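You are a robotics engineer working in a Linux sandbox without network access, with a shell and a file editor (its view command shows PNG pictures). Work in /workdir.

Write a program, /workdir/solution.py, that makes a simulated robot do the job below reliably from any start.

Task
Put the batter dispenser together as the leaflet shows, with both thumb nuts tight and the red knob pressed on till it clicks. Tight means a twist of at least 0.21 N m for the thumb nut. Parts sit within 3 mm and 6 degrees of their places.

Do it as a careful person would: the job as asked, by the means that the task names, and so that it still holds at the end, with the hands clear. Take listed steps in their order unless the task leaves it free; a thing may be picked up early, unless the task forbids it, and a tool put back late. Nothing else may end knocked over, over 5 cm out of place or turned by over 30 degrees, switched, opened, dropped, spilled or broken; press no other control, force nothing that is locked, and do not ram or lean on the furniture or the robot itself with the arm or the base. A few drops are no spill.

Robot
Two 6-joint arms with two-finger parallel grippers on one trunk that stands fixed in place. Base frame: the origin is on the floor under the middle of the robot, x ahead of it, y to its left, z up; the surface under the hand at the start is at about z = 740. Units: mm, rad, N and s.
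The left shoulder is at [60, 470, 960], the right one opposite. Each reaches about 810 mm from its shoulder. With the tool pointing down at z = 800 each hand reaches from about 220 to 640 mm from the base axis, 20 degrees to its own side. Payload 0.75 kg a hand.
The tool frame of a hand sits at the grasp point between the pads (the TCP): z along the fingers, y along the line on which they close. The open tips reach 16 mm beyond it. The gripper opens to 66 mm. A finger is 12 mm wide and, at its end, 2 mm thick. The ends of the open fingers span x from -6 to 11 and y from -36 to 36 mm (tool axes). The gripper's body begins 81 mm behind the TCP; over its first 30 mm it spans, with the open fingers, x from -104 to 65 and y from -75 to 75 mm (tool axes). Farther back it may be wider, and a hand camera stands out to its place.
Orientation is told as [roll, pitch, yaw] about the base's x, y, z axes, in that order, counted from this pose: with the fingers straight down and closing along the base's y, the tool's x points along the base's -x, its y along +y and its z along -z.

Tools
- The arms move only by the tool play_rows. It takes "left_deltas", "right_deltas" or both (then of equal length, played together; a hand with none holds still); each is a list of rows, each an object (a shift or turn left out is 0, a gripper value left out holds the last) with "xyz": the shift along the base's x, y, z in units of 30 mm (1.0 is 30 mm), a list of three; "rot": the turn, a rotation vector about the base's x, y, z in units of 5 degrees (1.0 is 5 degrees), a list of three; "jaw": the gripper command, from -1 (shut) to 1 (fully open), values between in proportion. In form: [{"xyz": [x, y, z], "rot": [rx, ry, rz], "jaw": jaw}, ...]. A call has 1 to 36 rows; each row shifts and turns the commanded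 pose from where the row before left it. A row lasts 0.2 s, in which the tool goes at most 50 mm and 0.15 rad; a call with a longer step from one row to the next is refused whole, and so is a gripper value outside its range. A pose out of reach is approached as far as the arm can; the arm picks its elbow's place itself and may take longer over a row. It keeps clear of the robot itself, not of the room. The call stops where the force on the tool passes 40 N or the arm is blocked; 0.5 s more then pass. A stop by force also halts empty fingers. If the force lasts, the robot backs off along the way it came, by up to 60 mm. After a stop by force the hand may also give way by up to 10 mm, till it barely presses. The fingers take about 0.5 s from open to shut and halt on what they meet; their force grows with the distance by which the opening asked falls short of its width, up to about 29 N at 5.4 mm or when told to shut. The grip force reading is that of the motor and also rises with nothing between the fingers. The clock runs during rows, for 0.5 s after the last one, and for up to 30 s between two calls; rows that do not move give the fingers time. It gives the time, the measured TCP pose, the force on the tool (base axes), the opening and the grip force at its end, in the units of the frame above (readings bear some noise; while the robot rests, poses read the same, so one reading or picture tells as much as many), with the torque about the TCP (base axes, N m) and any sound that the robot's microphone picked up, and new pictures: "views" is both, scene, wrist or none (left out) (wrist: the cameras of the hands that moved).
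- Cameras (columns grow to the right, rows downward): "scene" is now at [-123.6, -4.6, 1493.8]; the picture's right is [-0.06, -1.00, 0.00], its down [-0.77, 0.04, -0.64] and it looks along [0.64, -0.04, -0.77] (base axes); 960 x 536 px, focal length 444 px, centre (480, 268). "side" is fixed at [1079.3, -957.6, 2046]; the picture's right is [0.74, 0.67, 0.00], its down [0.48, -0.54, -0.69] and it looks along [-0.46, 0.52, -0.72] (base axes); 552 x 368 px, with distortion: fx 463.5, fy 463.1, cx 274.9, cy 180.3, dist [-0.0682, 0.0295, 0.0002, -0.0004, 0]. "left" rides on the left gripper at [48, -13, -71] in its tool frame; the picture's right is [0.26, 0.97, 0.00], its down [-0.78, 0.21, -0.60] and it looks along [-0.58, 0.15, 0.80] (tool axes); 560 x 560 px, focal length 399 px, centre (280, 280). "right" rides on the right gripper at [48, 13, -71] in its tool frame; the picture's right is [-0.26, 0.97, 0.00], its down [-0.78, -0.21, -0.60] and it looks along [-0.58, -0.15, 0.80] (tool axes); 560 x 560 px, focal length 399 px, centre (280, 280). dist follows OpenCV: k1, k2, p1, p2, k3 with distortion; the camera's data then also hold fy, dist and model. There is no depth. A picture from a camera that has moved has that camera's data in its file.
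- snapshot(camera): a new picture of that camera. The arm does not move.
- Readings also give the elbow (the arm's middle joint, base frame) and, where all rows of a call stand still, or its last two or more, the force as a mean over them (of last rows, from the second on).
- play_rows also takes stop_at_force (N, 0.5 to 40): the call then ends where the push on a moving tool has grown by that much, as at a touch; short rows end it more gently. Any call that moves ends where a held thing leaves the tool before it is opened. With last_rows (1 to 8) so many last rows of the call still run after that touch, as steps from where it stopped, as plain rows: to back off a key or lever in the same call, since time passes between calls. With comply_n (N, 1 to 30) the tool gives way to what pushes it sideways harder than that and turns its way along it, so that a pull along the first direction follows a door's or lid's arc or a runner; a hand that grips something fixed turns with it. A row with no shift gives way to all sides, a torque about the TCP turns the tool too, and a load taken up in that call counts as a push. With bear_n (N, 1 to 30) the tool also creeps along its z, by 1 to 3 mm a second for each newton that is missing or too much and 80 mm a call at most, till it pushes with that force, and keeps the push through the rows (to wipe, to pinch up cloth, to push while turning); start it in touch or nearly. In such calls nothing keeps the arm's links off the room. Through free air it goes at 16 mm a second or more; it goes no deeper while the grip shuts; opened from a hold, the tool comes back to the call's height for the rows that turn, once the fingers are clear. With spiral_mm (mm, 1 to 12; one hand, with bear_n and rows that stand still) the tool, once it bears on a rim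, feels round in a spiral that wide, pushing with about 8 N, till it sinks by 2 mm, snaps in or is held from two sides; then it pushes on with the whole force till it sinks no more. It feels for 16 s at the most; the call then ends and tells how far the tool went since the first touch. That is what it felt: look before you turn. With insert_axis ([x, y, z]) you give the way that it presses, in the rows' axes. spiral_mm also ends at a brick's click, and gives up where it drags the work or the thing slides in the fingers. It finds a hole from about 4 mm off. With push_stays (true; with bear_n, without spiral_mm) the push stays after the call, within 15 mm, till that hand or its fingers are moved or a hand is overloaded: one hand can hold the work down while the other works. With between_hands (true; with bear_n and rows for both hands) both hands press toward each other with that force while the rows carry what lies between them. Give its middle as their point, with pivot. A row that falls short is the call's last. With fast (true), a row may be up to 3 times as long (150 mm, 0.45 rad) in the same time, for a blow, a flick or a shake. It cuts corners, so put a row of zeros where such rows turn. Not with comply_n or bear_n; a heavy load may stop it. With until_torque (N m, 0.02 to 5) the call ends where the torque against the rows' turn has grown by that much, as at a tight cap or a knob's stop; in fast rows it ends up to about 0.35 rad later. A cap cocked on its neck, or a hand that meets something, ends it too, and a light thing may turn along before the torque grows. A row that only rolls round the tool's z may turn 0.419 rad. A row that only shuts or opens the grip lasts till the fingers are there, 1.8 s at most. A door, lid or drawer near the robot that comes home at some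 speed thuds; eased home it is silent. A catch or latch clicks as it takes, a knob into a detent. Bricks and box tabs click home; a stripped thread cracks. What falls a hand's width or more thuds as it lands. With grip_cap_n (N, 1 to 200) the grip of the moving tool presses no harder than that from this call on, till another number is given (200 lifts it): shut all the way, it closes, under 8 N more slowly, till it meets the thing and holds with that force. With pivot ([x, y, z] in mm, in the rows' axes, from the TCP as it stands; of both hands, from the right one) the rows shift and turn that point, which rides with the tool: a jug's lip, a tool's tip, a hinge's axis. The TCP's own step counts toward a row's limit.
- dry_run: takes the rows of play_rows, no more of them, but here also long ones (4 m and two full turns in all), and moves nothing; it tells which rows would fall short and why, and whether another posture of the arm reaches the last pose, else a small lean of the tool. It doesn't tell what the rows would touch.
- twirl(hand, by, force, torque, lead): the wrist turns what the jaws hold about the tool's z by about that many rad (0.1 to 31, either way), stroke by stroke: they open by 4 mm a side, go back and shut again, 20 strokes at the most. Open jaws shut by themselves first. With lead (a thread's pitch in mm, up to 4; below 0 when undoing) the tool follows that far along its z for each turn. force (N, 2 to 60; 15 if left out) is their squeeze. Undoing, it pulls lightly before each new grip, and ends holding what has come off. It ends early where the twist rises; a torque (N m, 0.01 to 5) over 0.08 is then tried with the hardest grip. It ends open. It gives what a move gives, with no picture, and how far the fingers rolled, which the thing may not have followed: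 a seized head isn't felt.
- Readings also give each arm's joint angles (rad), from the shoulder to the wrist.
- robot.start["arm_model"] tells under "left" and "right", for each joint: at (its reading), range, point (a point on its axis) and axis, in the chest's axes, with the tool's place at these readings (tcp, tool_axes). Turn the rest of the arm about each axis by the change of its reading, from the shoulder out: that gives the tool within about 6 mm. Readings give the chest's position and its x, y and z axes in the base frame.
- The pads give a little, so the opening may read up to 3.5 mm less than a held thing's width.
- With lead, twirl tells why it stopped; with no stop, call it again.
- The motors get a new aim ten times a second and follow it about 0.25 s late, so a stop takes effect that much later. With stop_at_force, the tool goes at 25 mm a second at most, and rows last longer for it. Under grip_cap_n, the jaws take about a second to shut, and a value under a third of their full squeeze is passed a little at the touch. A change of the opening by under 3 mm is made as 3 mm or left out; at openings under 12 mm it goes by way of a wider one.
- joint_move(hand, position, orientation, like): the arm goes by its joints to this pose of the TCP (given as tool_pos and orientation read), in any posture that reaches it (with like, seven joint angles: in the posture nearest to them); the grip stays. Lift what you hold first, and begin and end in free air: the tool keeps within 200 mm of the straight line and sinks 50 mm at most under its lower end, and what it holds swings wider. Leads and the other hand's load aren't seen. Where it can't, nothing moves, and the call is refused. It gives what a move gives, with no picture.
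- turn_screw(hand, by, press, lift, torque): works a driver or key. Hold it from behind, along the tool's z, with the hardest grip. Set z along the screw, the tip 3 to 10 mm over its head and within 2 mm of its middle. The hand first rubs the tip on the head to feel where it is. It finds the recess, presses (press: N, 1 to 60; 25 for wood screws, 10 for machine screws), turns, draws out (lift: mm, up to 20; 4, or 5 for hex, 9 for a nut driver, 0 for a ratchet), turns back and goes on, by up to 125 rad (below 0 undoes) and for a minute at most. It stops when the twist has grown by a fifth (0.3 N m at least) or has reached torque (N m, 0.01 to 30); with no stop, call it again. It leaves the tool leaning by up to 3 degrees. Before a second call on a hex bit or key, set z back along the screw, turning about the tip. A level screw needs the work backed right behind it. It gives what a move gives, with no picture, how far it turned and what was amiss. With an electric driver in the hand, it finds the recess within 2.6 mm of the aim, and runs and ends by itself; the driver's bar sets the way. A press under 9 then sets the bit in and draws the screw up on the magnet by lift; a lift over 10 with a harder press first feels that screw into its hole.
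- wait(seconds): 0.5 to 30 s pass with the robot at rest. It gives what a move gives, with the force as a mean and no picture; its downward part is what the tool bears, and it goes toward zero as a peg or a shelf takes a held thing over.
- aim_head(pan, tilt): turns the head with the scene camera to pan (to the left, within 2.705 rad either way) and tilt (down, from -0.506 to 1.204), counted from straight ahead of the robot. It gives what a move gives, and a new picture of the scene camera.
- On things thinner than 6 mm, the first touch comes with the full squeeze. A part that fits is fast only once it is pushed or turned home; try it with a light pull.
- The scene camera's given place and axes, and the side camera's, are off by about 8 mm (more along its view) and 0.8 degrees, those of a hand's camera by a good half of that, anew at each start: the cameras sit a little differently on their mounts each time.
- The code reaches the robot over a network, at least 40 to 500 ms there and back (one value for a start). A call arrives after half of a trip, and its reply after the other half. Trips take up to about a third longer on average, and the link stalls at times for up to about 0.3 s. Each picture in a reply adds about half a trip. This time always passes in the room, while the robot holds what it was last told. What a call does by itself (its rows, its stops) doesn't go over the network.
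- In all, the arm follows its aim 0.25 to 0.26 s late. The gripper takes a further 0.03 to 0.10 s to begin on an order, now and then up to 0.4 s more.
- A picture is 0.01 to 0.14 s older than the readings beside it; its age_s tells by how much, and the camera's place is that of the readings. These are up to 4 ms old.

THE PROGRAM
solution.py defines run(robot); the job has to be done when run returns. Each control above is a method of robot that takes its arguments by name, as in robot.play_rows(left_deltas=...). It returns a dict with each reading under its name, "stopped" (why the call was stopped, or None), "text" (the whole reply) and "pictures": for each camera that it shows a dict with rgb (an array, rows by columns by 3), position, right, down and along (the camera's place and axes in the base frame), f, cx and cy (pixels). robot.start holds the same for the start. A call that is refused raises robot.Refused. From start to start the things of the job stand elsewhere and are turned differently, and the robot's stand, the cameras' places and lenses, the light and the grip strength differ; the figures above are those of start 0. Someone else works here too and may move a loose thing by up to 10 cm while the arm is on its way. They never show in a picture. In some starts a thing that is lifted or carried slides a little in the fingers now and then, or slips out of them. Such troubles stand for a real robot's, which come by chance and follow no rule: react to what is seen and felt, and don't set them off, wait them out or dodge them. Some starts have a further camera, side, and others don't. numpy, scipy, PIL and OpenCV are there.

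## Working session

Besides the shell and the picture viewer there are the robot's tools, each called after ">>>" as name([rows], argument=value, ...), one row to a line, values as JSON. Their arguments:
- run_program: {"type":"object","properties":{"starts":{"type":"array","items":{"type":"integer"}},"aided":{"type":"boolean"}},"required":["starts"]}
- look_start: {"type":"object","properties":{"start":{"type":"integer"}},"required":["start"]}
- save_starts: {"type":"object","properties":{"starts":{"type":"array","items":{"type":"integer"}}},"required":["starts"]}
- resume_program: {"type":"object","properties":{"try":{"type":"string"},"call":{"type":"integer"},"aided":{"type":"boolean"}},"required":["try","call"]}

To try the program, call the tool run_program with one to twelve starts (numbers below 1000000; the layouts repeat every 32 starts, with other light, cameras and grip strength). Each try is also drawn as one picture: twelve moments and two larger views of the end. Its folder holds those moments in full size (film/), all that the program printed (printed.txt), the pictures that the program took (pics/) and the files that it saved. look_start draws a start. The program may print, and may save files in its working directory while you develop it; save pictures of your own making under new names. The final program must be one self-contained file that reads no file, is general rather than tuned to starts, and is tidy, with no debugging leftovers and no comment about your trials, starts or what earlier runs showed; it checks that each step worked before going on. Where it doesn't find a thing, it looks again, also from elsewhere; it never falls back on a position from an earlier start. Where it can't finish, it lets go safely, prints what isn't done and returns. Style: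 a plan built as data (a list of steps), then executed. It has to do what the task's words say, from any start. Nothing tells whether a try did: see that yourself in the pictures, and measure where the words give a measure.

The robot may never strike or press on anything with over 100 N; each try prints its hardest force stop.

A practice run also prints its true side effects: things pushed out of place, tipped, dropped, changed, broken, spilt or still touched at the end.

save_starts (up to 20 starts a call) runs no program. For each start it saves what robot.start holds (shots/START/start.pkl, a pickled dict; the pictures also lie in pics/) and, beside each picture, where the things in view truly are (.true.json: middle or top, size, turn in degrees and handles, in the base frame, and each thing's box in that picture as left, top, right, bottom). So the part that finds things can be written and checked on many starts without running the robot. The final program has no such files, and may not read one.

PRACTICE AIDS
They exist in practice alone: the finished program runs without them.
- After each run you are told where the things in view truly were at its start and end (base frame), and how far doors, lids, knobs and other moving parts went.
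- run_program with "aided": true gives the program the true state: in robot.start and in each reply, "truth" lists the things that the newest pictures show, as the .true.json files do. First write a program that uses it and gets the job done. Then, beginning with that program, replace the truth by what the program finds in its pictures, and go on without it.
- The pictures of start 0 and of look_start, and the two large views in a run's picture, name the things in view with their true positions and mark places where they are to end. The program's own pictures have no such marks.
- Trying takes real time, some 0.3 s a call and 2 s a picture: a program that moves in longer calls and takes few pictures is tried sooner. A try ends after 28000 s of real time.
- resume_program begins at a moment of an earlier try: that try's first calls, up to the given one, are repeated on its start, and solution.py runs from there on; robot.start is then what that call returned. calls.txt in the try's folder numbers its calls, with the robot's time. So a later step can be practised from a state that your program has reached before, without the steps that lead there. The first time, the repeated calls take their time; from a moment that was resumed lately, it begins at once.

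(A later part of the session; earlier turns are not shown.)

```bash
cd /workdir; show(){ awk -F'[][]' -v a=$2 -v b=$3 '$2>=a && $2<=b' runs/033_start$1/notes.txt | grep -v maybe | cut -c1-170; }; show 39 185 232; echo ...; show 39 290 425
```

```text
[185] refit funnel 1 [ 0.67  0.18 -0.39  0.15  0.35 -0.14] [0.28 0.2  0.41 0.25 0.25 0.31] 0.78 152
[188] gripped funnel 4.0 [-0.63 -0.13  0.8   0.01  0.09 -0.13]
[190] refit funnel 1.7 [-0.4  -0.2   0.44  0.69  0.38  1.51] [1.5  0.5  0.93 0.33 0.36 1.62] 0.67 52
[192] refit funnel 1.7 [-0.53  0.21 -0.65  0.54 -0.19  1.96] [1.5  0.57 0.96 0.38 0.39 1.63] 0.65 51
[202] refit base 1 [-0.28  0.84 -0.09 -0.06 -0.08 -0.15] [0.27 0.31 0.39 0.12 0.13 0.2 ] 0.68 344
[202] refit funnel 4 [ 3.95  0.64 -0.46  1.25  0.42  2.86] [0.35 0.29 0.25 0.21 0.21 0.35] 0.63 415
[202]   lined [-0.09  0.16 -0.2  -0.03 -0.04 -0.01] [-0.08  0.74 -0.19  1.11 -0.03  2.73] [0.56 0.45 0.54 0.26 0.25 0.37]
[207] hover [ 0.89 -1.17  2.78 -0.18  0.   -0.01]
[208] peck [ 1.8   0.15 -4.06 -0.12 -0.3   0.04] [ 5.3 -7.3  0.6]
[209] peck [ 1.01  0.82 -6.76 -0.05 -0.18 -0.07] [-5.9  9.3 -3.1]
[216] TROUBLE the funnel did not reach its seat
[225] refit base 1 [ 0.46 -0.25 -0.28 -0.    0.    0.06] [0.28 0.3  0.34 0.12 0.13 0.21] 0.65 350
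[225] refit funnel 1.0 [-0.81  0.53  0.4   1.48 10.21  2.23] [0.35 0.32 0.29 0.28 0.25 0.36] 0.65 324
[225]   lined [ 0.1   0.14 -0.12 -0.02  0.01  0.04] [-0.16  0.66 -0.08  1.51  0.31  1.94] [0.51 0.5  0.55 0.33 0.29 0.36]
[231] refit base 1 [-0.11 -0.15  0.11 -0.01 -0.   -0.06] [0.35 0.27 0.3  0.11 0.14 0.25] 0.67 230
[231] refit funnel 1.0 [-0.45  0.57 -0.97  1.69 -0.35  1.48] [0.8  0.32 0.27 0.28 0.19 0.87] 0.68 396
[231]   lined [-0.18 -0.03 -0.05 -0.01 -0.01 -0.  ] [-0.23  1.45  0.2   1.89  0.4   2.06] [0.74 0.54 0.53 0.3  0.22 0.82]
...
[293] refit spring 1 [ 0.79  0.06 -0.19 -0.53  1.47  0.04] [0.14 0.84 0.46 0.96 0.44 3.18] 0.7 350
[299] gripped spring 13.4 [-1.03 -0.82 -2.03 -0.07  0.36  0.08]
[301] refit spring 4 [-6.25 -0.2   5.08  0.72 -3.07 -0.56] [0.64 0.3  1.15 1.37 2.2  1.65] 0.6 134
[307] refit rod 1 [ 0.08  0.18  0.14 -0.19 -0.04  0.  ] [0.46 0.53 0.29 0.34 0.29 0.1 ] 0.64 251
[307] refit spring 4 [ 1.74 -0.06  0.46  0.57 -7.64 -0.3 ] [0.14 0.33 0.18 1.06 0.61 1.73] 0.52 462
[307]   lined [-0.03  0.02  0.33  0.16 -0.08 -0.  ] [-0.03 -0.08  0.05  0.39 -0.07 -0.19] [0.25 0.19 0.35 0.6  0.56 0.89]
[311] refit rod 1 [ 0.42  0.05 -0.32 -0.01  0.01  0.  ] [0.44 0.45 0.27 0.32 0.29 0.1 ] 0.68 251
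[311] refit spring 1.0 [-0.45 -0.37 -0.1   0.03  0.14  0.1 ] [0.15 0.2  0.18 0.66 0.66 0.9 ] 0.42 458
[311]   lined [ 0.21  0.07  0.15  0.12 -0.19 -0.  ] [-0.27 -0.56  0.25 -0.32  0.87  0.37] [0.24 0.2  0.33 0.62 0.57 0.88]
[313] hover [-0.61  0.19  3.14 -0.09  0.15  0.1 ]
[314] peck [-1.67 -0.95 -3.78 -0.13  0.3   0.06] [-2.5 -3.3 -1.2]
[315] peck [-1.33 -1.17 -7.14 -0.06  0.19 -0.04] [-5.7 -9.8 -2.9]
[322] refit rod 1 [ 0.64  0.28  0.18 -0.84  1.09 -0.  ] [0.45 0.53 0.18 0.37 0.31 0.1 ] 0.58 328
[322] refit spring 10 [ 1.76 -1.62 -5.57 -0.94  6.87  1.3 ] [0.16 0.47 0.18 1.91 0.72 2.49] 0.47 512
[322]   lined [-0.2   0.15 -0.3  -0.39 -0.27  0.  ] [ 0.22 -0.72  0.15  0.57  0.64 -0.32] [0.25 0.16 0.38 0.69 0.64 0.83]
[322] sits spring True [ -6.43 -10.35  10.61  -7.15   2.8    0.27]
[330] refit rod 4 [ 0.58 -1.47  0.78 -4.73  3.01 -0.  ] [0.43 0.46 0.21 0.32 0.32 0.1 ] 0.64 398
[330] refit spring 1.7 [-0.15 -0.91  0.78 -0.25  0.02  0.33] [0.15 0.14 0.2  0.88 0.79 1.07] 0.47 548
[330]   lined [-0.18  0.45  0.3  -0.14 -0.06  0.  ] [ 0.01 -0.95  0.02 -0.4   0.02  0.49] [0.23 0.16 0.34 0.69 0.68 0.83]
[330] sits spring True [-6.75 -9.9   7.87  0.75  1.06  0.11]
[332] TROUBLE the spring did not reach its seat
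[337] refit rod 1 [ 0.04  0.    0.3  -0.37 -0.02  0.  ] [0.55 0.72 0.27 0.44 0.34 0.1 ] 0.59 215
[337] refit spring 4 [-1.91  0.57 -5.99  1.95  7.07 -1.98] [0.14 0.2  0.16 1.46 0.8  1.47] 0.57 426
[337]   lined [-0.22  0.14  0.24  0.21  0.   -0.  ] [ 0.03  0.61 -0.13  0.38 -0.18 -0.42] [0.18 0.15 0.3  0.79 0.68 0.8 ]
[340] refit rod 1 [-0.11 -0.12 -0.34 -0.16  0.15 -0.  ] [0.53 0.7  0.25 0.43 0.33 0.1 ] 0.63 213
[340] refit spring 1.0 [ 1.64  0.7   0.1   0.3  -2.34 -0.32] [0.15 0.13 0.18 0.77 0.78 0.81] 0.66 425
[340]   lined [-0.38  0.   -0.05  0.06  0.13 -0.  ] [ 0.01  0.79 -0.    0.61 -0.76 -0.55] [0.17 0.12 0.32 0.75 0.64 0.81]
[342] hover [ 0.39  0.55  3.78  0.14 -0.3   0.06]
[343] peck [-0.43  0.31 -5.19  0.16  0.06 -0.09] [3.3 5.2 0.3]
[344] peck [ -1.4   -0.23 -10.07  -0.06   0.34  -0.01] [0.1 1.1 0.1]
[350] refit rod 1 [ 1.24  1.06  0.38 -1.26  1.71 -0.  ] [0.42 0.57 0.21 0.35 0.27 0.1 ] 0.53 282
[350] refit spring 1.7 [-0.26  0.35  0.08  0.84  7.94 -0.94] [0.14 0.1  0.11 1.02 0.51 0.9 ] 0.61 611
[350]   lined [ 0.47  0.28  0.38  0.46 -0.   -0.  ] [ 0.04  0.23 -0.29 -0.15 -0.64  0.17] [0.24 0.18 0.34 0.8  0.53 0.71]
[350] sits spring True [-5.58 -4.4   7.45 -5.56  4.56  0.25]
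[356] refit rod 4 [ 4.5   2.97  0.95 -1.53 -0.69  0.  ] [0.55 0.6  0.32 0.34 0.33 0.1 ] 0.66 182
[356] refit spring 10 [ 3.55 -1.14  1.29 -0.38  5.65  0.52] [0.18 0.13 0.15 2.59 0.62 1.88] 0.68 535
[356]   lined [-0.43  0.12  0.05 -0.21 -0.18  0.  ] [ 0.02 -0.24  0.04 -0.4   0.43  0.55] [0.41 0.35 0.48 0.85 0.61 0.68]
[356] sits spring True [-4.09 -8.13  3.56 -4.75  3.62  0.  ]
[358] TROUBLE the spring did not reach its seat
[362] refit spring 10 [-7.39 -1.35 10.05  0.43 -0.61 -0.68] [0.35 0.27 0.89 2.63 3.58 2.04] 0.52 94
[373] found spring 0.78 [ 311.39 -177.12  761.46    0.01    1.12]
[373] sought spring [ 307.47 -167.52  762.66] 3 True
[373] carry spring left 1.44 [ 0.66 -2.46 28.57] 10.0
[377] refit spring 1 [ 1.99 -3.46  1.05 -2.04 -1.94  0.  ] [0.27 0.52 0.93 0.64 0.56 3.18] 0.78 348
[381] gripped spring 14.1 [ 0.49 -0.79  0.53 -0.27 -0.09  0.03]
[383] refit spring 1.7 [-0.32  0.5  -0.36 -1.15 -2.17  0.19] [0.47 0.21 0.83 0.67 0.73 1.29] 0.71 137
[391] refit rod 4 [-4.32 -3.46 -2.71  8.56 -4.6   0.  ] [0.36 0.5  0.25 0.29 0.23 0.1 ] 0.72 403
[391] refit spring 1.0 [-0.16  0.09  0.47 -1.23  1.74  0.21] [0.17 0.16 0.18 0.57 0.59 0.99] 0.54 621
[391]   lined [ 0.08  0.14 -0.51  0.03 -0.02 -0.  ] [-0.17  0.02  0.44 -1.75  0.95  0.33] [0.26 0.19 0.45 0.52 0.55 0.99]
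[393] TROUBLE the spring has shifted
[401] refit rod 1 [-0.26  0.79 -0.61 -0.24  0.34  0.  ] [0.43 0.45 0.26 0.31 0.28 0.1 ] 0.62 471
[401] refit spring 4 [ 3.07  0.69 -2.91 -0.76  3.35  0.19] [0.13 0.12 0.16 0.68 0.57 1.94] 0.58 555
[401]   lined [ 0.11  0.04 -0.29  0.17  0.02 -0.  ] [ 0.27  0.96  0.13  0.15 -1.67  0.1 ] [0.21 0.12 0.38 0.41 0.49 0.97]
[408] refit rod 1 [-0.29  0.16 -0.   -0.1  -0.33  0.  ] [0.42 0.49 0.29 0.33 0.3  0.1 ] 0.58 456
[408] refit spring 1.0 [-0.14  0.83 -0.64  0.26  0.31  0.07] [0.12 0.14 0.17 0.51 0.55 0.98] 0.48 530
[408]   lined [ 0.15 -0.29  0.23  0.23  0.25 -0.  ] [-0.3   1.08  0.14  0.36 -1.23  0.09] [0.21 0.12 0.39 0.38 0.46 0.98]
[410] hover [ 0.08 -0.02  3.98 -0.13 -0.03 -0.05]
[411] peck [ 0.81  0.51 -4.53  0.03 -0.17  0.17] [-1.3  1.2  0.1]
[412] peck [ -0.16   0.76 -10.72   0.24   0.2   -0.06] [ 4.5 -4.9  1.1]
[415] refit rod 1 [ 0.18 -0.6   0.85  0.34 -0.17 -0.  ] [0.27 0.45 0.25 0.36 0.17 0.1 ] 0.68 252
[415] refit spring 1.7 [-0.6  -0.   -0.    0.03  1.02 -0.  ] [0.17 0.17 0.27 0.64 0.61 1.27] 0.66 337
[415]   lined [ 0.18 -0.48  0.03 -0.21 -0.08 -0.  ] [-0.06  0.12  0.17 -0.04 -0.    0.02] [0.25 0.16 0.45 0.5  0.55 0.98]
[415] sits spring True [-0.7   1.13  6.51  0.77 -0.73  0.05]
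[420] refit rod 1 [ 0.2  -0.14  0.06  0.11 -0.1  -0.  ] [0.3  0.42 0.27 0.29 0.18 0.1 ] 0.72 242
[420] refit spring 1.7 [-0.61  0.52 -0.87  0.89  0.07 -0.  ] [0.1  0.33 0.19 1.13 0.47 5.41] 0.78 516
[420]   lined [ 0.15 -0.03 -0.01 -0.03 -0.06 -0.  ] [ 0.09  0.26 -0.    0.95  0.25  0.  ] [0.09 0.43 0.56 1.15 0.41 3.18]
[420] sits spring True [-0.61  1.61 -0.86  1.84  0.31 -0.  ]
[420] DONE put the spring on the rod
[420] carry ring right 3.55 [ 0.27  0.46 20.93] 30.0
[423] refit ring 1 [ 0.13  0.4   0.22  1.92 -0.52 -0.01] [0.12 0.53 0.45 0.68 0.76 3.18] 0.86 244
```

```bash
cd /workdir; python3 tmp/see.py 033_start39 301:spring:28 305-307:spring:28 309-311:spring:28 318-322:spring:40 338-340:spring:28
```

```text
(no output)
```

View /workdir/tmp/m.png

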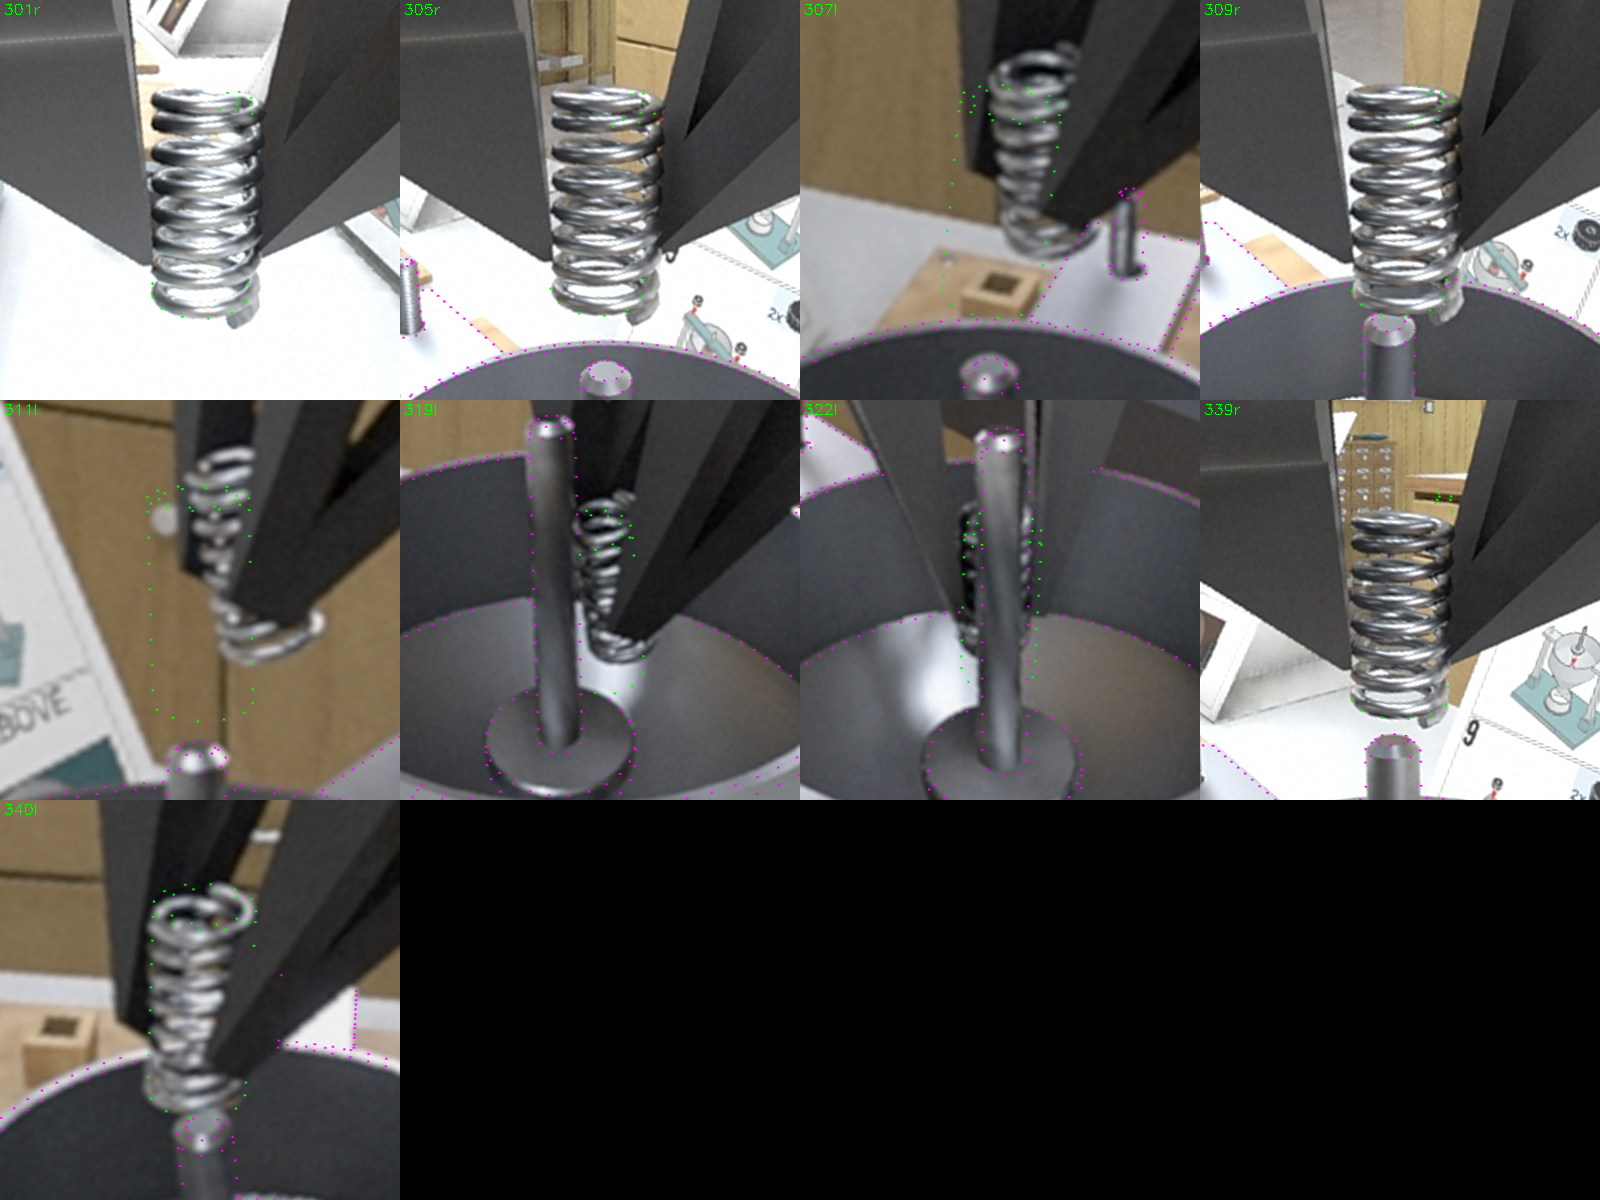

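```bash
cd /workdir; for s in 32 34 35 36 39 43 46 51 57 61; do grep -H "refit [a-z]* \(3\|4\|10\|11\|6\|14\) \|gripped" runs/033_start$s/notes.txt | grep -B0 "refit" | sed 's/runs.033_start//; s/.notes.txt//' | cut -c1-150; done | grep -v "^46"
```

```text
32:[263] refit base 4 [-0.44 -3.58 -0.91 -0.04 -0.03 -0.24] [0.34 0.47 0.18 0.11 0.11 0.3 ] 0.71 183
--
32:[286] refit spring 4 [-1.61 -0.45  5.76 -0.01  2.87  0.09] [0.47 0.27 0.66 1.49 1.03 1.56] 0.63 219
32:[291] refit spring 4 [-0.17  0.2  -3.04  0.64  7.41 -0.86] [0.17 0.39 0.14 1.57 0.63 1.39] 0.58 540
--
32:[388] refit bar 4 [-2.19 -0.29  1.86 -0.14 -0.26 -0.09] [0.56 0.17 0.61 1.   0.24 0.62] 0.82 124
--
32:[812] refit knob 3 [-9.87  0.14  0.55  1.48  0.84 -0.07] [1.46 1.29 1.43 6.73 7.54 9.55] 0.16 105
--
32:[863] refit knob 3 [-0.07 -1.18 -5.82 -0.42  0.21  0.  ] [0.41 0.42 0.68 3.19 3.04 9.55] 0.83 100
--
32:[903] refit knob 3 [-0.67 -0.72 -5.2  -0.71  0.46  0.  ] [0.43 0.42 0.69 3.2  3.18 9.55] 0.85 100
--
32:[910] refit knob 4 [-0.21  0.39  3.47 -0.24  0.48  0.08] [0.31 0.28 0.62 1.72 2.9  1.97] 0.79 65
34:[809] refit nut 4 [ 2.01 18.78  0.08  0.09 -0.55 -0.  ] [ 0.12  0.12  0.12  0.73  0.68 12.73] 0.76 505
34:[817] refit base 6 [-0.08 10.4  -1.12  0.02 -0.01 -6.1 ] [0.26 0.27 0.24 0.11 0.11 0.21] 0.72 561
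34:[902] refit base 4 [-0.57  4.42  0.29 -0.    0.01 -3.13] [0.39 0.42 0.21 0.13 0.12 0.28] 0.67 290
35:[218] refit funnel 4 [-0.57 -3.11  1.53  0.05  2.69  2.1 ] [2.99 0.99 1.87 1.98 1.89 3.19] 0.41 19
35:[239] refit funnel 4 [ 2.77 -2.31 -1.08  2.03 -0.48  6.05] [0.32 0.21 0.2  0.2  0.14 0.23] 0.76 426
--
35:[301] refit spring 4 [-3.18 -0.86  5.74  0.89 -1.45 -0.48] [0.38 0.21 0.71 1.11 0.75 1.79] 0.76 180
35:[306] refit spring 4 [ 2.93  0.09 -5.43  0.08  5.7  -0.07] [0.13 0.28 0.15 1.22 0.6  1.69] 0.42 449
--
35:[817] refit base 4 [ 2.71 -2.4   0.05  0.01 -0.01  2.19] [0.42 0.44 0.21 0.13 0.14 0.27] 0.69 178
36:[287] refit post 4 [ 1.68  1.06  8.26  0.12  0.72 -0.74] [0.1  0.14 0.37 0.15 0.08 0.43] 0.79 629
36:[291] refit post 4 [ 1.26  0.94  4.86  0.07  0.01 -0.43] [0.09 0.1  0.22 0.13 0.08 0.43] 0.85 637
--
36:[344] refit funnel 4 [-0.44 -0.85  3.84  0.32 -1.79 -2.93] [0.37 0.18 0.22 0.16 0.15 0.34] 0.72 371
--
36:[1047] refit knob 4 [ 2.03  0.69  0.1  -0.37  0.    0.26] [0.14 0.15 0.26 1.39 0.96 1.61] 0.76 223
39:[202] refit funnel 4 [ 3.95  0.64 -0.46  1.25  0.42  2.86] [0.35 0.29 0.25 0.21 0.21 0.35] 0.63 415
--
39:[301] refit spring 4 [-6.25 -0.2   5.08  0.72 -3.07 -0.56] [0.64 0.3  1.15 1.37 2.2  1.65] 0.6 134
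39:[307] refit spring 4 [ 1.74 -0.06  0.46  0.57 -7.64 -0.3 ] [0.14 0.33 0.18 1.06 0.61 1.73] 0.52 462
39:[322] refit spring 10 [ 1.76 -1.62 -5.57 -0.94  6.87  1.3 ] [0.16 0.47 0.18 1.91 0.72 2.49] 0.47 512
39:[330] refit rod 4 [ 0.58 -1.47  0.78 -4.73  3.01 -0.  ] [0.43 0.46 0.21 0.32 0.32 0.1 ] 0.64 398
39:[337] refit spring 4 [-1.91  0.57 -5.99  1.95  7.07 -1.98] [0.14 0.2  0.16 1.46 0.8  1.47] 0.57 426
39:[356] refit rod 4 [ 4.5   2.97  0.95 -1.53 -0.69  0.  ] [0.55 0.6  0.32 0.34 0.33 0.1 ] 0.66 182
39:[356] refit spring 10 [ 3.55 -1.14  1.29 -0.38  5.65  0.52] [0.18 0.13 0.15 2.59 0.62 1.88] 0.68 535
39:[362] refit spring 10 [-7.39 -1.35 10.05  0.43 -0.61 -0.68] [0.35 0.27 0.89 2.63 3.58 2.04] 0.52 94
--
39:[391] refit rod 4 [-4.32 -3.46 -2.71  8.56 -4.6   0.  ] [0.36 0.5  0.25 0.29 0.23 0.1 ] 0.72 403
39:[401] refit spring 4 [ 3.07  0.69 -2.91 -0.76  3.35  0.19] [0.13 0.12 0.16 0.68 0.57 1.94] 0.58 555
--
39:[900] refit knob 4 [ 0.32  0.42 -1.38  0.6   5.21 -0.41] [0.16 0.22 0.23 1.56 1.32 1.78] 0.71 211
--
--
--
51:[143] refit post 3 [-1.34  1.26 -0.3   0.38  1.29 -0.9 ] [0.39 0.14 1.15 0.14 0.26 1.29] 0.73 247
--
51:[397] refit nut 4 [-0.89  0.29  1.43  0.64 -2.02 -0.2 ] [0.39 0.23 0.74 1.31 1.02 1.94] 0.73 115
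57:[356] refit spring 10 [-7.91 -1.97  9.08  0.87 -3.83 -0.62] [0.45 0.39 0.72 2.42 1.37 2.36] 0.62 155
57:[364] refit spring 4 [  5.02   1.03 -10.26   0.39   4.56  -1.43] [0.24 0.52 0.18 1.52 0.79 1.2 ] 0.59 477
--
57:[716] refit nut 3 [-16.61  -8.38   0.48   2.33  -3.     0.08] [1.22 0.84 1.43 4.94 7.36 9.54] 0.08 167
--
57:[922] refit rod 4 [-1.61 -0.96  0.25 -0.41  0.45  0.  ] [0.81 0.92 0.24 0.5  0.46 0.1 ] 0.71 187
--
57:[994] refit knob 4 [ 0.08 -0.2   2.82  0.17  0.52 -0.06] [0.29 0.27 0.61 1.72 2.84 1.96] 0.75 64
--
57:[1032] refit knob 4 [-0.38 -0.67  3.04  0.29 -0.1  -0.09] [0.3  0.26 0.7  1.81 2.87 1.98] 0.74 64
--
57:[1114] refit knob 4 [ 0.42 -0.54  3.14  0.43  0.7  -0.16] [0.28 0.28 0.64 1.73 2.62 1.96] 0.75 67
61:[391] refit bar 4 [-0.79 -1.89  1.3   1.02 -0.05 -4.32] [0.17 0.37 0.34 0.45 0.22 0.4 ] 0.8 95
61:[427] refit bar 4 [ 0.75 -0.86  0.06  1.77  1.02 -3.62] [0.17 0.16 0.19 0.42 0.16 0.36] 0.75 289
61:[433] refit base 4 [-1.71  0.15  0.05 -0.01 -0.02  0.59] [0.37 0.3  0.18 0.1  0.13 0.2 ] 0.65 189
--
61:[873] refit knob 3 [  0.89   1.5   -0.59 -11.89  -0.35  -0.14] [0.17 0.56 0.57 3.95 1.73 9.54] 0.84 103
--
61:[888] refit knob 4 [ 0.36  0.64 -0.5   0.22  6.57 -0.05] [0.26 0.31 0.28 1.42 1.81 1.95] 0.63 209
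```

```bash
cd /workdir; show(){ awk -F'[][]' -v a=$2 -v b=$3 '$2>=a && $2<=b' runs/033_start$1/notes.txt | cut -c1-170; }; show 32 853 945; python3 tmp/see.py 033_start32 893-910:knob:30
```

```text
[861] refit base 2 [-0.65  0.65 -0.47  0.08 -0.05 -0.33] [0.28 0.24 0.25 0.11 0.1  0.19] 0.75 531
[861] carry knob right 1.11 [ 0.26 -0.99 20.89] 20.0
[863] refit knob 3 [-0.07 -1.18 -5.82 -0.42  0.21  0.  ] [0.41 0.42 0.68 3.19 3.04 9.55] 0.83 100
[868] gripped knob 28.5 [-0.7   0.88  0.17  0.    0.12  0.18]
[870] refit knob 1.7 [ 0.09 -0.45  0.84  0.07  0.39 -0.03] [0.28 0.22 0.54 1.2  2.22 1.29] 0.8 64
[877] refit rod 1 [ 0.48 -0.27  0.32  0.18  0.02 -0.  ] [0.41 0.41 0.33 0.29 0.26 0.1 ] 0.64 184
[877] refit knob 1.0 [-0.14  0.18 -0.03 -0.19  0.83  0.07] [0.17 0.18 0.2  0.85 1.44 0.98] 0.78 227
[877]   lined [-0.02 -0.01 -0.13 -0.07 -0.01  0.  ] [-0.1   0.26  0.24  0.31 -0.08 -0.12] [0.17 0.16 0.33 0.79 1.07 0.97]
[881] hover [ 0.34 -0.37  3.21 -0.01 -0.11 -0.  ]
[882] peck [-0.18 -0.38 -6.31 -0.26  0.29 -0.05] [ 0.3  0.1 -0.8]
[887] refit rod 1 [ 0.23  0.01  0.14  0.23 -0.01 -0.  ] [0.43 0.4  0.71 0.31 0.44 0.1 ] 0.71 88
[887] refit knob 1.7 [ 0.51 -0.26 -0.13  0.13 -2.38 -0.05] [0.24 0.22 0.32 1.05 1.51 1.28] 0.79 135
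[887]   lined [ 0.   -0.05  0.   -0.19 -0.08  0.  ] [-0.03 -0.23  0.07  0.33 -0.52 -0.11] [0.18 0.15 0.34 0.81 1.16 0.98]
[887] sits knob True [ 0.6   0.42 -1.8   2.39 -1.7  -0.1 ]
[890] refit rod 1 [-0.04  0.01  0.   -0.   -0.04 -0.  ] [0.91 0.82 0.8  0.81 0.91 0.1 ] 0.35 8
[890] TROUBLE the rod is not where it was
[900] refit base 2 [ 0.14  0.04 -0.23  0.06 -0.02  0.05] [0.26 0.23 0.23 0.1  0.1  0.18] 0.76 534
[900] carry knob right 1.12 [ 0.26 -0.99 20.89] 20.0
[903] refit knob 3 [-0.67 -0.72 -5.2  -0.71  0.46  0.  ] [0.43 0.42 0.69 3.2  3.18 9.55] 0.85 100
[908] gripped knob 28.3 [-0.04 -0.06  0.24 -0.33  0.08 -0.01]
[910] refit knob 4 [-0.21  0.39  3.47 -0.24  0.48  0.08] [0.31 0.28 0.62 1.72 2.9  1.97] 0.79 65
[917] refit rod 1 [ 0.45 -0.12  0.54  0.23 -0.13 -0.  ] [0.39 0.4  0.32 0.29 0.25 0.1 ] 0.64 185
[917] refit knob 1.0 [-0.15  0.04  0.24  0.23  0.67 -0.09] [0.26 0.25 0.21 0.9  1.5  0.99] 0.67 238
[917]   lined [ 0.07  0.04 -0.24  0.05 -0.16  0.  ] [ 0.08  0.74  0.5  -0.39  0.21  0.1 ] [0.19 0.18 0.34 0.8  1.08 0.97]
[920] hover [-0.25  0.04  4.08  0.04  0.07 -0.11]
[921] peck [-0.6  -1.61 -4.58 -0.11  0.23 -0.01] [-9.4 -9.2 -4.2]
[928] refit rod 1 [ 0.1   0.06 -0.02  0.45  0.61  0.  ] [0.42 0.41 0.65 0.31 0.29 0.1 ] 0.67 107
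[928] refit knob 1.7 [ 0.35 -0.13  0.3   0.1  -1.73 -0.03] [0.19 0.22 0.19 0.92 1.07 1.26] 0.79 219
[928]   lined [-0.08  0.04  0.04  0.01 -0.11 -0.  ] [ 0.03 -0.04 -0.03  0.18  0.17 -0.06] [0.19 0.17 0.33 0.71 0.82 0.97]
[928] sits knob True [ 0.85 -0.08  0.32  1.05 -1.64 -0.06]
[931] refit rod 1 [ 0.04  0.06 -0.   -0.05  0.05  0.  ] [0.86 0.8  0.8  0.78 0.85 0.1 ] 0.42 9
[931] refit knob 1.7 [-1.24  0.67 -4.45  0.14 -0.07 -0.  ] [0.43 0.43 0.67 2.8  2.78 5.41] 0.87 101
[931]   lined [-0.01  0.03 -0.   -0.02 -0.01 -0.  ] [ 0.14  0.15 -0.3  -0.11  0.17  0.  ] [0.27 0.27 0.44 1.75 1.75 3.18]
[931] sits knob True [-1.23  0.59 -4.75  0.03  0.1  -0.  ]
[931] DONE set the red knob on the rod
[931] press right 0.65 20.0
[937] pressing [ 0.77  0.04  3.83  0.09 -0.07  0.08] [-0.61 -0.03 -4.   -0.07  0.05 -0.06] [12.4 12.9  2.4]
[938] pressing [-0.29  0.15  0.03 -0.12 -0.03  0.2 ] [-0.38 -0.15 -8.    0.03  0.08 -0.23] [-7.3 -8.3 -4.9]
[939] pressing [ 1.48  1.51  0.57  0.51 -0.54 -0.26] [ -1.56  -1.36 -12.    -0.39   0.51  -0.01] [11.1 10.7  4.9]
[940] pressing [ 1.7   1.09 -0.61  0.74 -0.71  0.16] [ -2.92  -2.23 -16.    -0.97   1.08  -0.14] [4.7 4.2 7. ]
[941] pressing [-0.48 -0.97 -0.53  0.19 -0.12  0.15] [ -2.54  -1.46 -20.    -1.13   1.18  -0.26] [-2.9 -3.1  6.4]
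[942] pressing [-0.31 -0.38  0.29  0.35 -0.38 -0.26] [ -2.29  -1.16 -24.    -1.41   1.48  -0.05] [-8.9 -9.3  5. ]
[943] HEARD snap
[944] DONE press the knob till it clicks
```

View /workdir/tmp/m.png

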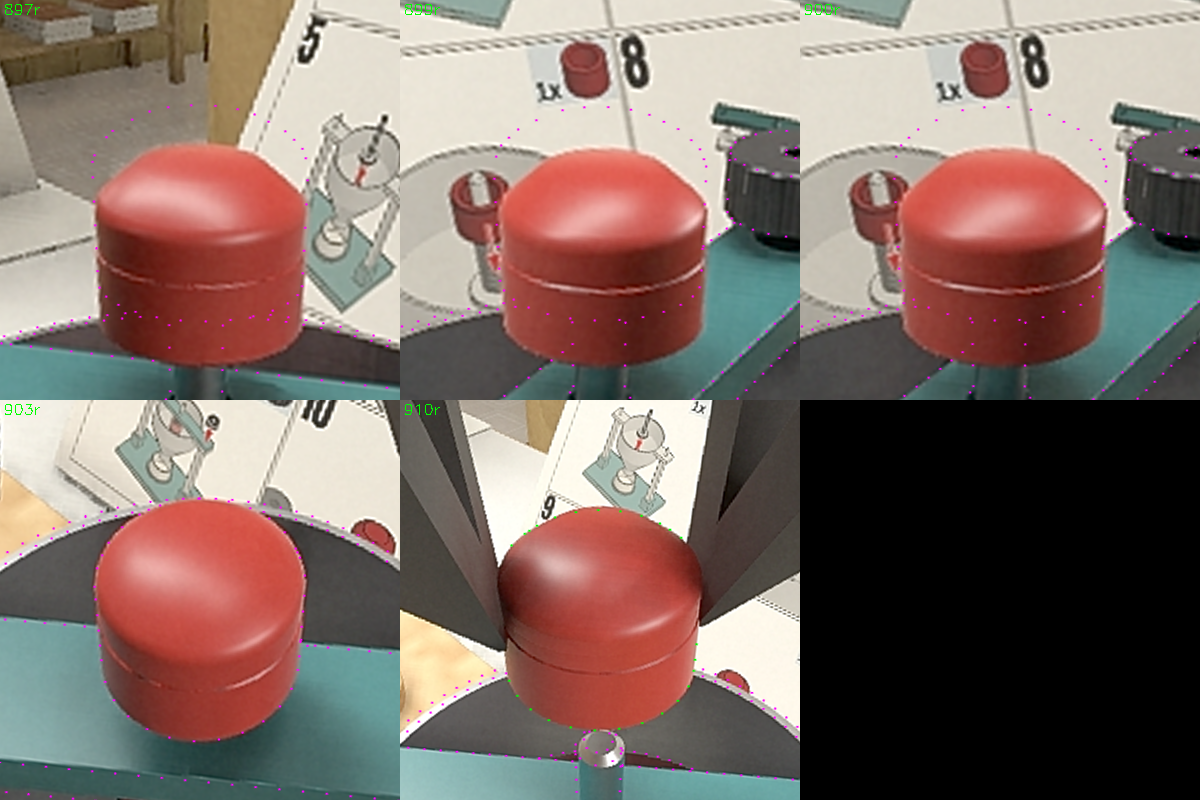

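```bash
cd /workdir; show(){ awk -F'[][]' -v a=$2 -v b=$3 '$2>=a && $2<=b' runs/033_start$1/notes.txt | grep -v maybe | cut -c1-150; }; show 36 100 305; echo; show 57 68 125; echo; show 61 380 400
```

```text
[100] refit base 1 [ 0.24 -0.09  0.11  0.01  0.01  0.01] [0.2  0.15 0.3  0.14 0.14 0.17] 0.81 154
[100] refit cup 1.7 [ 0.3   0.21 -0.44 -0.13  0.08  0.  ] [0.21 0.13 0.31 0.43 0.36 3.74] 0.85 251
[100]   lined [ 0.02 -0.01  0.02  0.    0.01  0.01] [-0.03  0.01  0.03 -0.01  0.03 -0.  ] [0.17 0.1  0.25 0.31 0.29 2.2 ]
[100] sits cup True [-0.    0.29 -0.54 -0.15  0.09 -0.02]
[100] DONE set the cup in the low ring
[100] carry post left inf [ 8.21  0.   78.56] 40.0
[100] relay post 18.91 right [262.   111.5  745.95   0.    90.  ] 28
[105] refit post 1 [-0.67 -0.35 -0.2   0.06 -0.14  0.65] [0.5  0.11 0.94 0.11 0.43 0.88] 0.73 294
[109] gripped post 11.0 [ 0.64 -0.49  1.8  -0.03 -0.01  0.07]
[111] refit post 1.7 [-0.71 -0.48 -0.65 -0.38  0.69 -0.21] [0.23 0.17 0.4  0.42 0.28 0.5 ] 0.74 87
[114] refit post 1 [-0.52  0.27  0.38 -0.07  0.09 -0.01] [0.24 0.19 0.42 0.39 0.3  0.47] 0.68 83
[126] found post 0.81 [263.48  33.31 747.14   0.3   89.88]
[126] sought post [263.5   31.18 747.71] 3 True
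[126] carry post left 7.86 [  0.    10.12 105.46] 60.0
[128] refit post 1 [-0.01  0.61 -1.13  0.05  1.6   0.01] [0.13 0.39 1.25 0.66 0.92 0.17] 0.69 192
[133] gripped post 11.0 [ 0.75 -0.21  1.02  0.   -0.01 -0.08]
[135] refit post 1.7 [ 0.16  0.34 -0.24  0.4  -0.6  -0.06] [1.58 0.21 1.34 0.55 2.   0.45] 0.79 96
[139] refit base 1 [0. 0. 0. 0. 0. 0.] [1.   1.   0.7  0.15 0.15 0.4 ] 0.0 0
[140] TROUBLE the base is not where it was
[147] refit base 2 [ 0.03 -1.04  0.06 -0.06 -0.02 -0.1 ] [0.14 0.17 0.26 0.13 0.12 0.11] 0.87 799
[150] STOPPED left None
[150] TROUBLE the left arm was stopped on its way
[155] refit post 1 [ 0.01  0.39  0.08 -0.27 -1.73 -0.17] [0.83 0.16 0.66 0.45 1.53 0.38] 0.76 99
[168] found post 0.82 [262.85 142.09 746.96  -0.29  89.94]
[168] sought post [262.26 139.09 747.48] 3 True
[168] carry post left inf [ 8.21  0.   78.56] 40.0
[168] relay post 17.87 right [262.    45.5  745.95   0.    90.  ] 22
[171] refit post 1 [-0.46 -0.48 -0.16 -0.03  0.07 -0.44] [0.13 1.38 0.52 0.66 0.17 0.94] 0.82 176
[176] gripped post 11.0 [-0.64  0.73  0.06  0.03 -0.04  0.16]
[178] refit post 1.7 [-0.25 -0.16 -0.63  0.28  0.36 -0.38] [1.18 0.14 0.79 0.63 1.78 0.32] 0.78 98
[182] refit post 1 [ 0.54 -0.24  0.49 -0.11  0.93 -0.26] [0.8  0.1  0.57 0.48 1.35 0.24] 0.84 100
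[196] found post 0.79 [264.96 -31.24 747.43  -0.    89.73]
[196] sought post [264.57 -32.83 746.54] 3 True
[196] carry post left 8.26 [  0.    11.79 103.55] 70.0
[198] refit post 1 [-0.46  0.57 -0.89  0.06  3.35 -0.02] [0.16 0.56 1.27 0.66 0.93 0.18] 0.83 193
[201] gripped post 11.0 [-0.19  0.27  1.8  -0.31 -0.07 -0.15]
[203] refit post 1.7 [ 0.51  0.19 -0.22  0.3  -0.1  -0.28] [1.39 0.23 0.94 0.62 1.89 0.46] 0.7 83
[209] refit base 1 [-0.34 -0.28 -0.2  -0.03 -0.02  0.02] [0.16 0.42 0.24 0.13 0.12 0.26] 0.78 452
[209] refit post 1.0 [-1.83  0.31  1.8  -0.07 -3.8  -0.01] [0.25 0.12 0.14 0.43 0.13 0.28] 0.81 644
[209]   lined [-0.1  -0.08 -0.   -0.01 -0.01 -0.04] [-0.04  0.27 -0.08 -0.12  0.01  0.01] [0.58 0.19 0.61 0.45 0.22 0.34]
[213] refit base 1 [ 0.11  0.08  0.01 -0.03 -0.01 -0.  ] [0.16 0.42 0.24 0.13 0.12 0.26] 0.77 442
[213] refit post 1.0 [ 0.53  0.16 -0.14 -0.08  0.09  0.08] [0.26 0.13 0.14 0.43 0.12 0.28] 0.8 645
[213]   lined [ 0.03 -0.14 -0.04 -0.    0.01 -0.06] [-0.12  0.13 -0.02 -0.13 -0.02  0.07] [0.58 0.19 0.6  0.44 0.21 0.32]
[216] hover [-0.41  0.73  3.67  0.07  0.22  0.17]
[217] peck [ 0.16  0.8  -2.69  0.08  0.01  0.11] [-2.4  5.  -0.5]
[218] peck [-0.43  0.57 -8.17 -0.1   0.07  0.04] [ 5.7 -8.7 -1.9]
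[222] refit base 1 [-0.11  0.14  0.01 -0.03 -0.01  0.01] [0.16 0.42 0.24 0.13 0.12 0.26] 0.78 438
[222] refit post 1.7 [-0.33 -0.42  0.08 -0.17  0.4   0.18] [0.24 0.17 0.14 0.52 0.16 0.35] 0.8 555
[222]   lined [ 0.17  0.01 -0.   -0.    0.01 -0.06] [-0.11 -0.2   0.24 -0.01  0.07 -0.01] [0.6  0.2  0.58 0.43 0.23 0.35]
[222] sits post True [ 0.17  0.48  1.69 -0.31  0.41 -0.13]
[227] refit base 1 [-0.17 -0.02 -0.02 -0.02 -0.01  0.04] [0.16 0.42 0.24 0.13 0.12 0.26] 0.78 438
[227] refit post 1.7 [-0.06  0.75  0.29 -0.06 -0.08  0.1 ] [0.1  0.1  0.19 0.15 0.14 0.71] 0.81 695
[227]   lined [ 0.22 -0.01 -0.02 -0.    0.   -0.04] [ 0.26  0.08 -0.06 -0.   -0.01  0.06] [0.65 0.19 0.48 0.17 0.2  0.68]
[227] sits post True [ 0.28  0.76  0.26 -0.04 -0.08  0.17]
[227] DONE stand the first post in its socket
[227] carry post left 14.49 [ 0.   11.79 83.55] 70.0
[227] relay post 14.59 left [372. 118. 748.  45.   0.] 22
[230] refit post 1 [-0.27 -0.55 -1.25  0.02 -0.05  0.12] [0.12 0.76 1.17 0.64 1.01 0.16] 0.83 190
[236] gripped post 11.0 [-0.91 -1.99  4.26 -0.2  -0.29 -0.19]
[238] refit post 1.7 [ 0.4   0.71 -0.38  0.02 -0.29 -0.15] [1.43 0.22 0.9  0.61 1.7  0.36] 0.73 82
[241] refit post 1 [-0.07 -0.09  0.39  0.2  -0.52  0.06] [0.99 0.18 0.83 0.5  1.73 0.34] 0.77 78
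[251] found post 0.7 [373.19 118.06 829.94  44.75   0.27]
[251] sought post [372.64 118.12 828.38] 3 True
[251] carry post left 0.55 [ -0.    -2.55 123.57] 10.0
[254] refit post 1 [-0.15  0.01 -0.11 -0.07  0.02 -0.76] [0.44 0.33 0.86 0.2  0.27 0.86] 0.82 306
[257] gripped post 11.0 [-0.65  0.33 -0.72 -0.08  0.23  0.09]
[259] refit post 1.7 [ 0.91  0.41  0.4   0.01 -0.21  0.22] [0.59 0.17 0.72 0.2  0.78 0.61] 0.8 207
[267] refit base 1 [ 0.31  0.48 -0.3  -0.03 -0.03  0.11] [0.21 0.14 0.13 0.11 0.09 0.13] 0.75 488
[267] refit post 1.0 [-0.6   0.54 -0.2  -0.2   0.61 -0.12] [0.11 0.11 0.42 0.12 0.09 0.37] 0.78 596
[267]   lined [-0.05  0.45 -0.08  0.01 -0.    0.02] [ 0.46  0.41 -0.08 -0.21  0.01 -0.21] [0.38 0.19 0.65 0.15 0.15 0.38]
[273] hover [ 0.19 -0.73  2.44 -0.21 -0.05 -0.04]
[274] peck [-0.06 -0.25 -4.38 -0.07  0.06  0.05] [ 6.3 -6.6  1.7]
[275] peck [-0.22  0.09 -7.58 -0.05  0.05  0.12] [-6.8  7.4 -2.2]
[280] TROUBLE the post did not reach its seat
[287] refit base 1 [-0.09 -0.34  0.27 -0.01 -0.    0.02] [0.2  0.13 0.13 0.11 0.09 0.13] 0.76 480
[287] refit post 4 [ 1.68  1.06  8.26  0.12  0.72 -0.74] [0.1  0.14 0.37 0.15 0.08 0.43] 0.79 629
[287]   lined [-0.1   0.23 -0.06  0.01  0.    0.03] [ 0.23  0.46 -0.07 -0.17  0.03 -0.57] [0.37 0.24 0.67 0.16 0.15 0.36]
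[291] refit base 1 [ 0.28 -0.22  0.06 -0.03 -0.    0.02] [0.21 0.14 0.13 0.11 0.09 0.13] 0.79 448
[291] refit post 4 [ 1.26  0.94  4.86  0.07  0.01 -0.43] [0.09 0.1  0.22 0.13 0.08 0.43] 0.85 637
[291]   lined [-0.11  0.46 -0.1   0.02 -0.01 -0.02] [ 0.48  0.55 -0.44 -0.08  0.   -0.42] [0.32 0.2  0.4  0.14 0.13 0.35]
[300] refit base 1 [ 0.33 -0.43  0.14 -0.02  0.02 -0.04] [0.18 0.14 0.14 0.11 0.1  0.13] 0.77 518
[300] refit post 1.0 [-0.39  0.88 -0.17 -0.03 -0.07  0.09] [0.12 0.1  0.23 0.12 0.1  0.4 ] 0.82 699
[300]   lined [-0.38  0.39 -0.09  0.01 -0.01 -0.02] [ 0.45  0.5  -0.39 -0.17  0.07 -0.05] [0.36 0.2  0.42 0.14 0.16 0.39]
[304] hover [-0.03 -0.91  2.42 -0.1  -0.08 -0.05]
[305] peck [ 0.05  1.12 -3.88  0.01 -0.06 -0.09] [-4.9  4.7 -2.2]

[68] workplace [-2.19 51.78 -0.3 ] 0.76 0.32
[68] leaflet -26.0
[68] found base 0.84 [439.3  -25.14 759.13  90.11   0.28]
[68] found bar 0.89 [334.3  -31.68 752.4   87.3   27.46]
[68] found funnel 0.74 [504.46 184.79 801.02  89.91   0.13]
[68] found cup 0.84 [340.78 162.39 761.46   0.01   0.19]
[68] found rod 0.82 [ 434.85 -270.25  816.24    0.      0.04]
[68] found post 0.71 [ 529.38 -195.13  829.87    0.39    0.28]
[68] found post 0.67 [ 529.6  -270.17  829.76   -0.08    0.1 ]
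[68] found knob 0.91 [ 360.48 -180.27  760.33   -0.      0.31]
[68] found nut 0.88 [313.71 309.81 747.95  -0.03   2.35]
[68] found ring 0.88 [536.6  -52.49 749.42   0.01   0.12]
[68] found nut 0.87 [259.98 -69.83 748.98  -0.01   2.03]
[68] found spring 0.59 [305.1  -66.46 744.82  89.18  87.8 ]
[76] found spring 0.52 [304.65 -64.2  745.74 -88.85  92.45]
[76] sought spring [305.1  -66.46 744.82] 3 True
[76] DONE find the parts
[76] room cup 2.67 2.67
[76] room post 3.68 3.68
[76] room post 0.61 0.61
[76] room funnel 0.51 0.53
[76] room rod 1.6 1.62
[76] room spring 15.59 inf
[76] relay spring 21.49 right [ 295.39 -267.39  754.73   45.     90.  ] 35
[78] refit spring 1 [-0.27  0.39 -0.48  0.05 -0.65 -0.77] [0.38 0.18 0.97 3.18 1.17 0.83] 0.48 350
[82] gripped spring 10.2 [-0.83 -0.13  0.68 -0.15  0.22 -0.22]
[84] TROUBLE the fingers missed the spring
[86] room cup 2.67 2.67
[86] room post 3.68 3.68
[86] room post 0.61 0.61
[86] room funnel 0.51 0.53
[86] room rod 1.6 1.62
[93] found spring 0.59 [304.01 -66.16 747.05  90.69  85.05]
[93] sought spring [304.31 -64.19 740.  ] 3 True
[100] found spring 0.56 [304.7  -64.08 745.61  88.58  88.55]
[100] sought spring [304.01 -66.16 747.05] 3 True
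[100] room spring 14.58 inf
[100] relay spring 21.32 right [ 295.39 -267.39  754.73   45.     90.  ] 35
[103] refit spring 1 [-0.32 -2.48 -0.4  -0.02 -1.34 -0.34] [0.61 0.23 1.28 3.18 1.85 0.96] 0.62 180
[108] gripped spring 9.9 [ 0.86  1.77  1.25  0.5  -0.26 -0.03]
[110] TROUBLE the fingers missed the spring
[112] room cup 2.67 2.67
[112] room post 3.68 3.68
[112] room post 0.61 0.61
[112] room funnel 0.51 0.53
[112] room rod 1.6 1.62
[119] found spring 0.61 [ 257.95 -209.55  752.39   79.9    73.01]
[119] sought spring [304.83 -66.23 740.  ] 3 True
[125] found spring 0.56 [ 251.87 -216.96  748.06   91.31   90.67]
[125] sought spring [ 257.95 -209.55  752.39] 3 True
[125] room spring 7.4 8.93
[125] room ring 3.77 inf
[125] relay ring 8.71 left [ 261.94 -124.    739.7     0.      0.  ] 10

[382] refit rod 1 [-0.   -0.34  0.59  0.06 -0.15 -0.  ] [0.33 0.3  0.29 0.21 0.22 0.1 ] 0.65 234
[382] refit ring 1.7 [-0.2   0.19 -0.4  -2.78  1.16  0.01] [0.15 0.17 0.21 0.81 0.8  5.4 ] 0.83 387
[382]   lined [-0.09 -0.09  0.13 -0.05  0.08 -0.  ] [ 0.08 -0.02  0.14  0.13 -0.7   0.03] [0.29 0.23 0.51 0.75 0.73 3.18]
[382] sits ring True [ 0.06  0.22 -0.25 -2.65  0.46  0.03]
[382] DONE put the red ring on the rod
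[382] carry bar left 17.44 [48.21  2.36 12.23] 42.58
[382] relay bar 27.75 left [394. 140. 748.   0.   0.] 4
[386] refit bar 1 [-0.75 -0.63  0.57 -0.43  0.16 -0.  ] [0.09 0.53 0.25 0.16 0.64 0.08] 0.91 282
[389] gripped bar 26.2 [-1.1  -0.11 -0.56  0.08 -0.11 -0.2 ]
[391] refit bar 4 [-0.79 -1.89  1.3   1.02 -0.05 -4.32] [0.17 0.37 0.34 0.45 0.22 0.4 ] 0.8 95
[391] TROUBLE the bar cannot be set down
```

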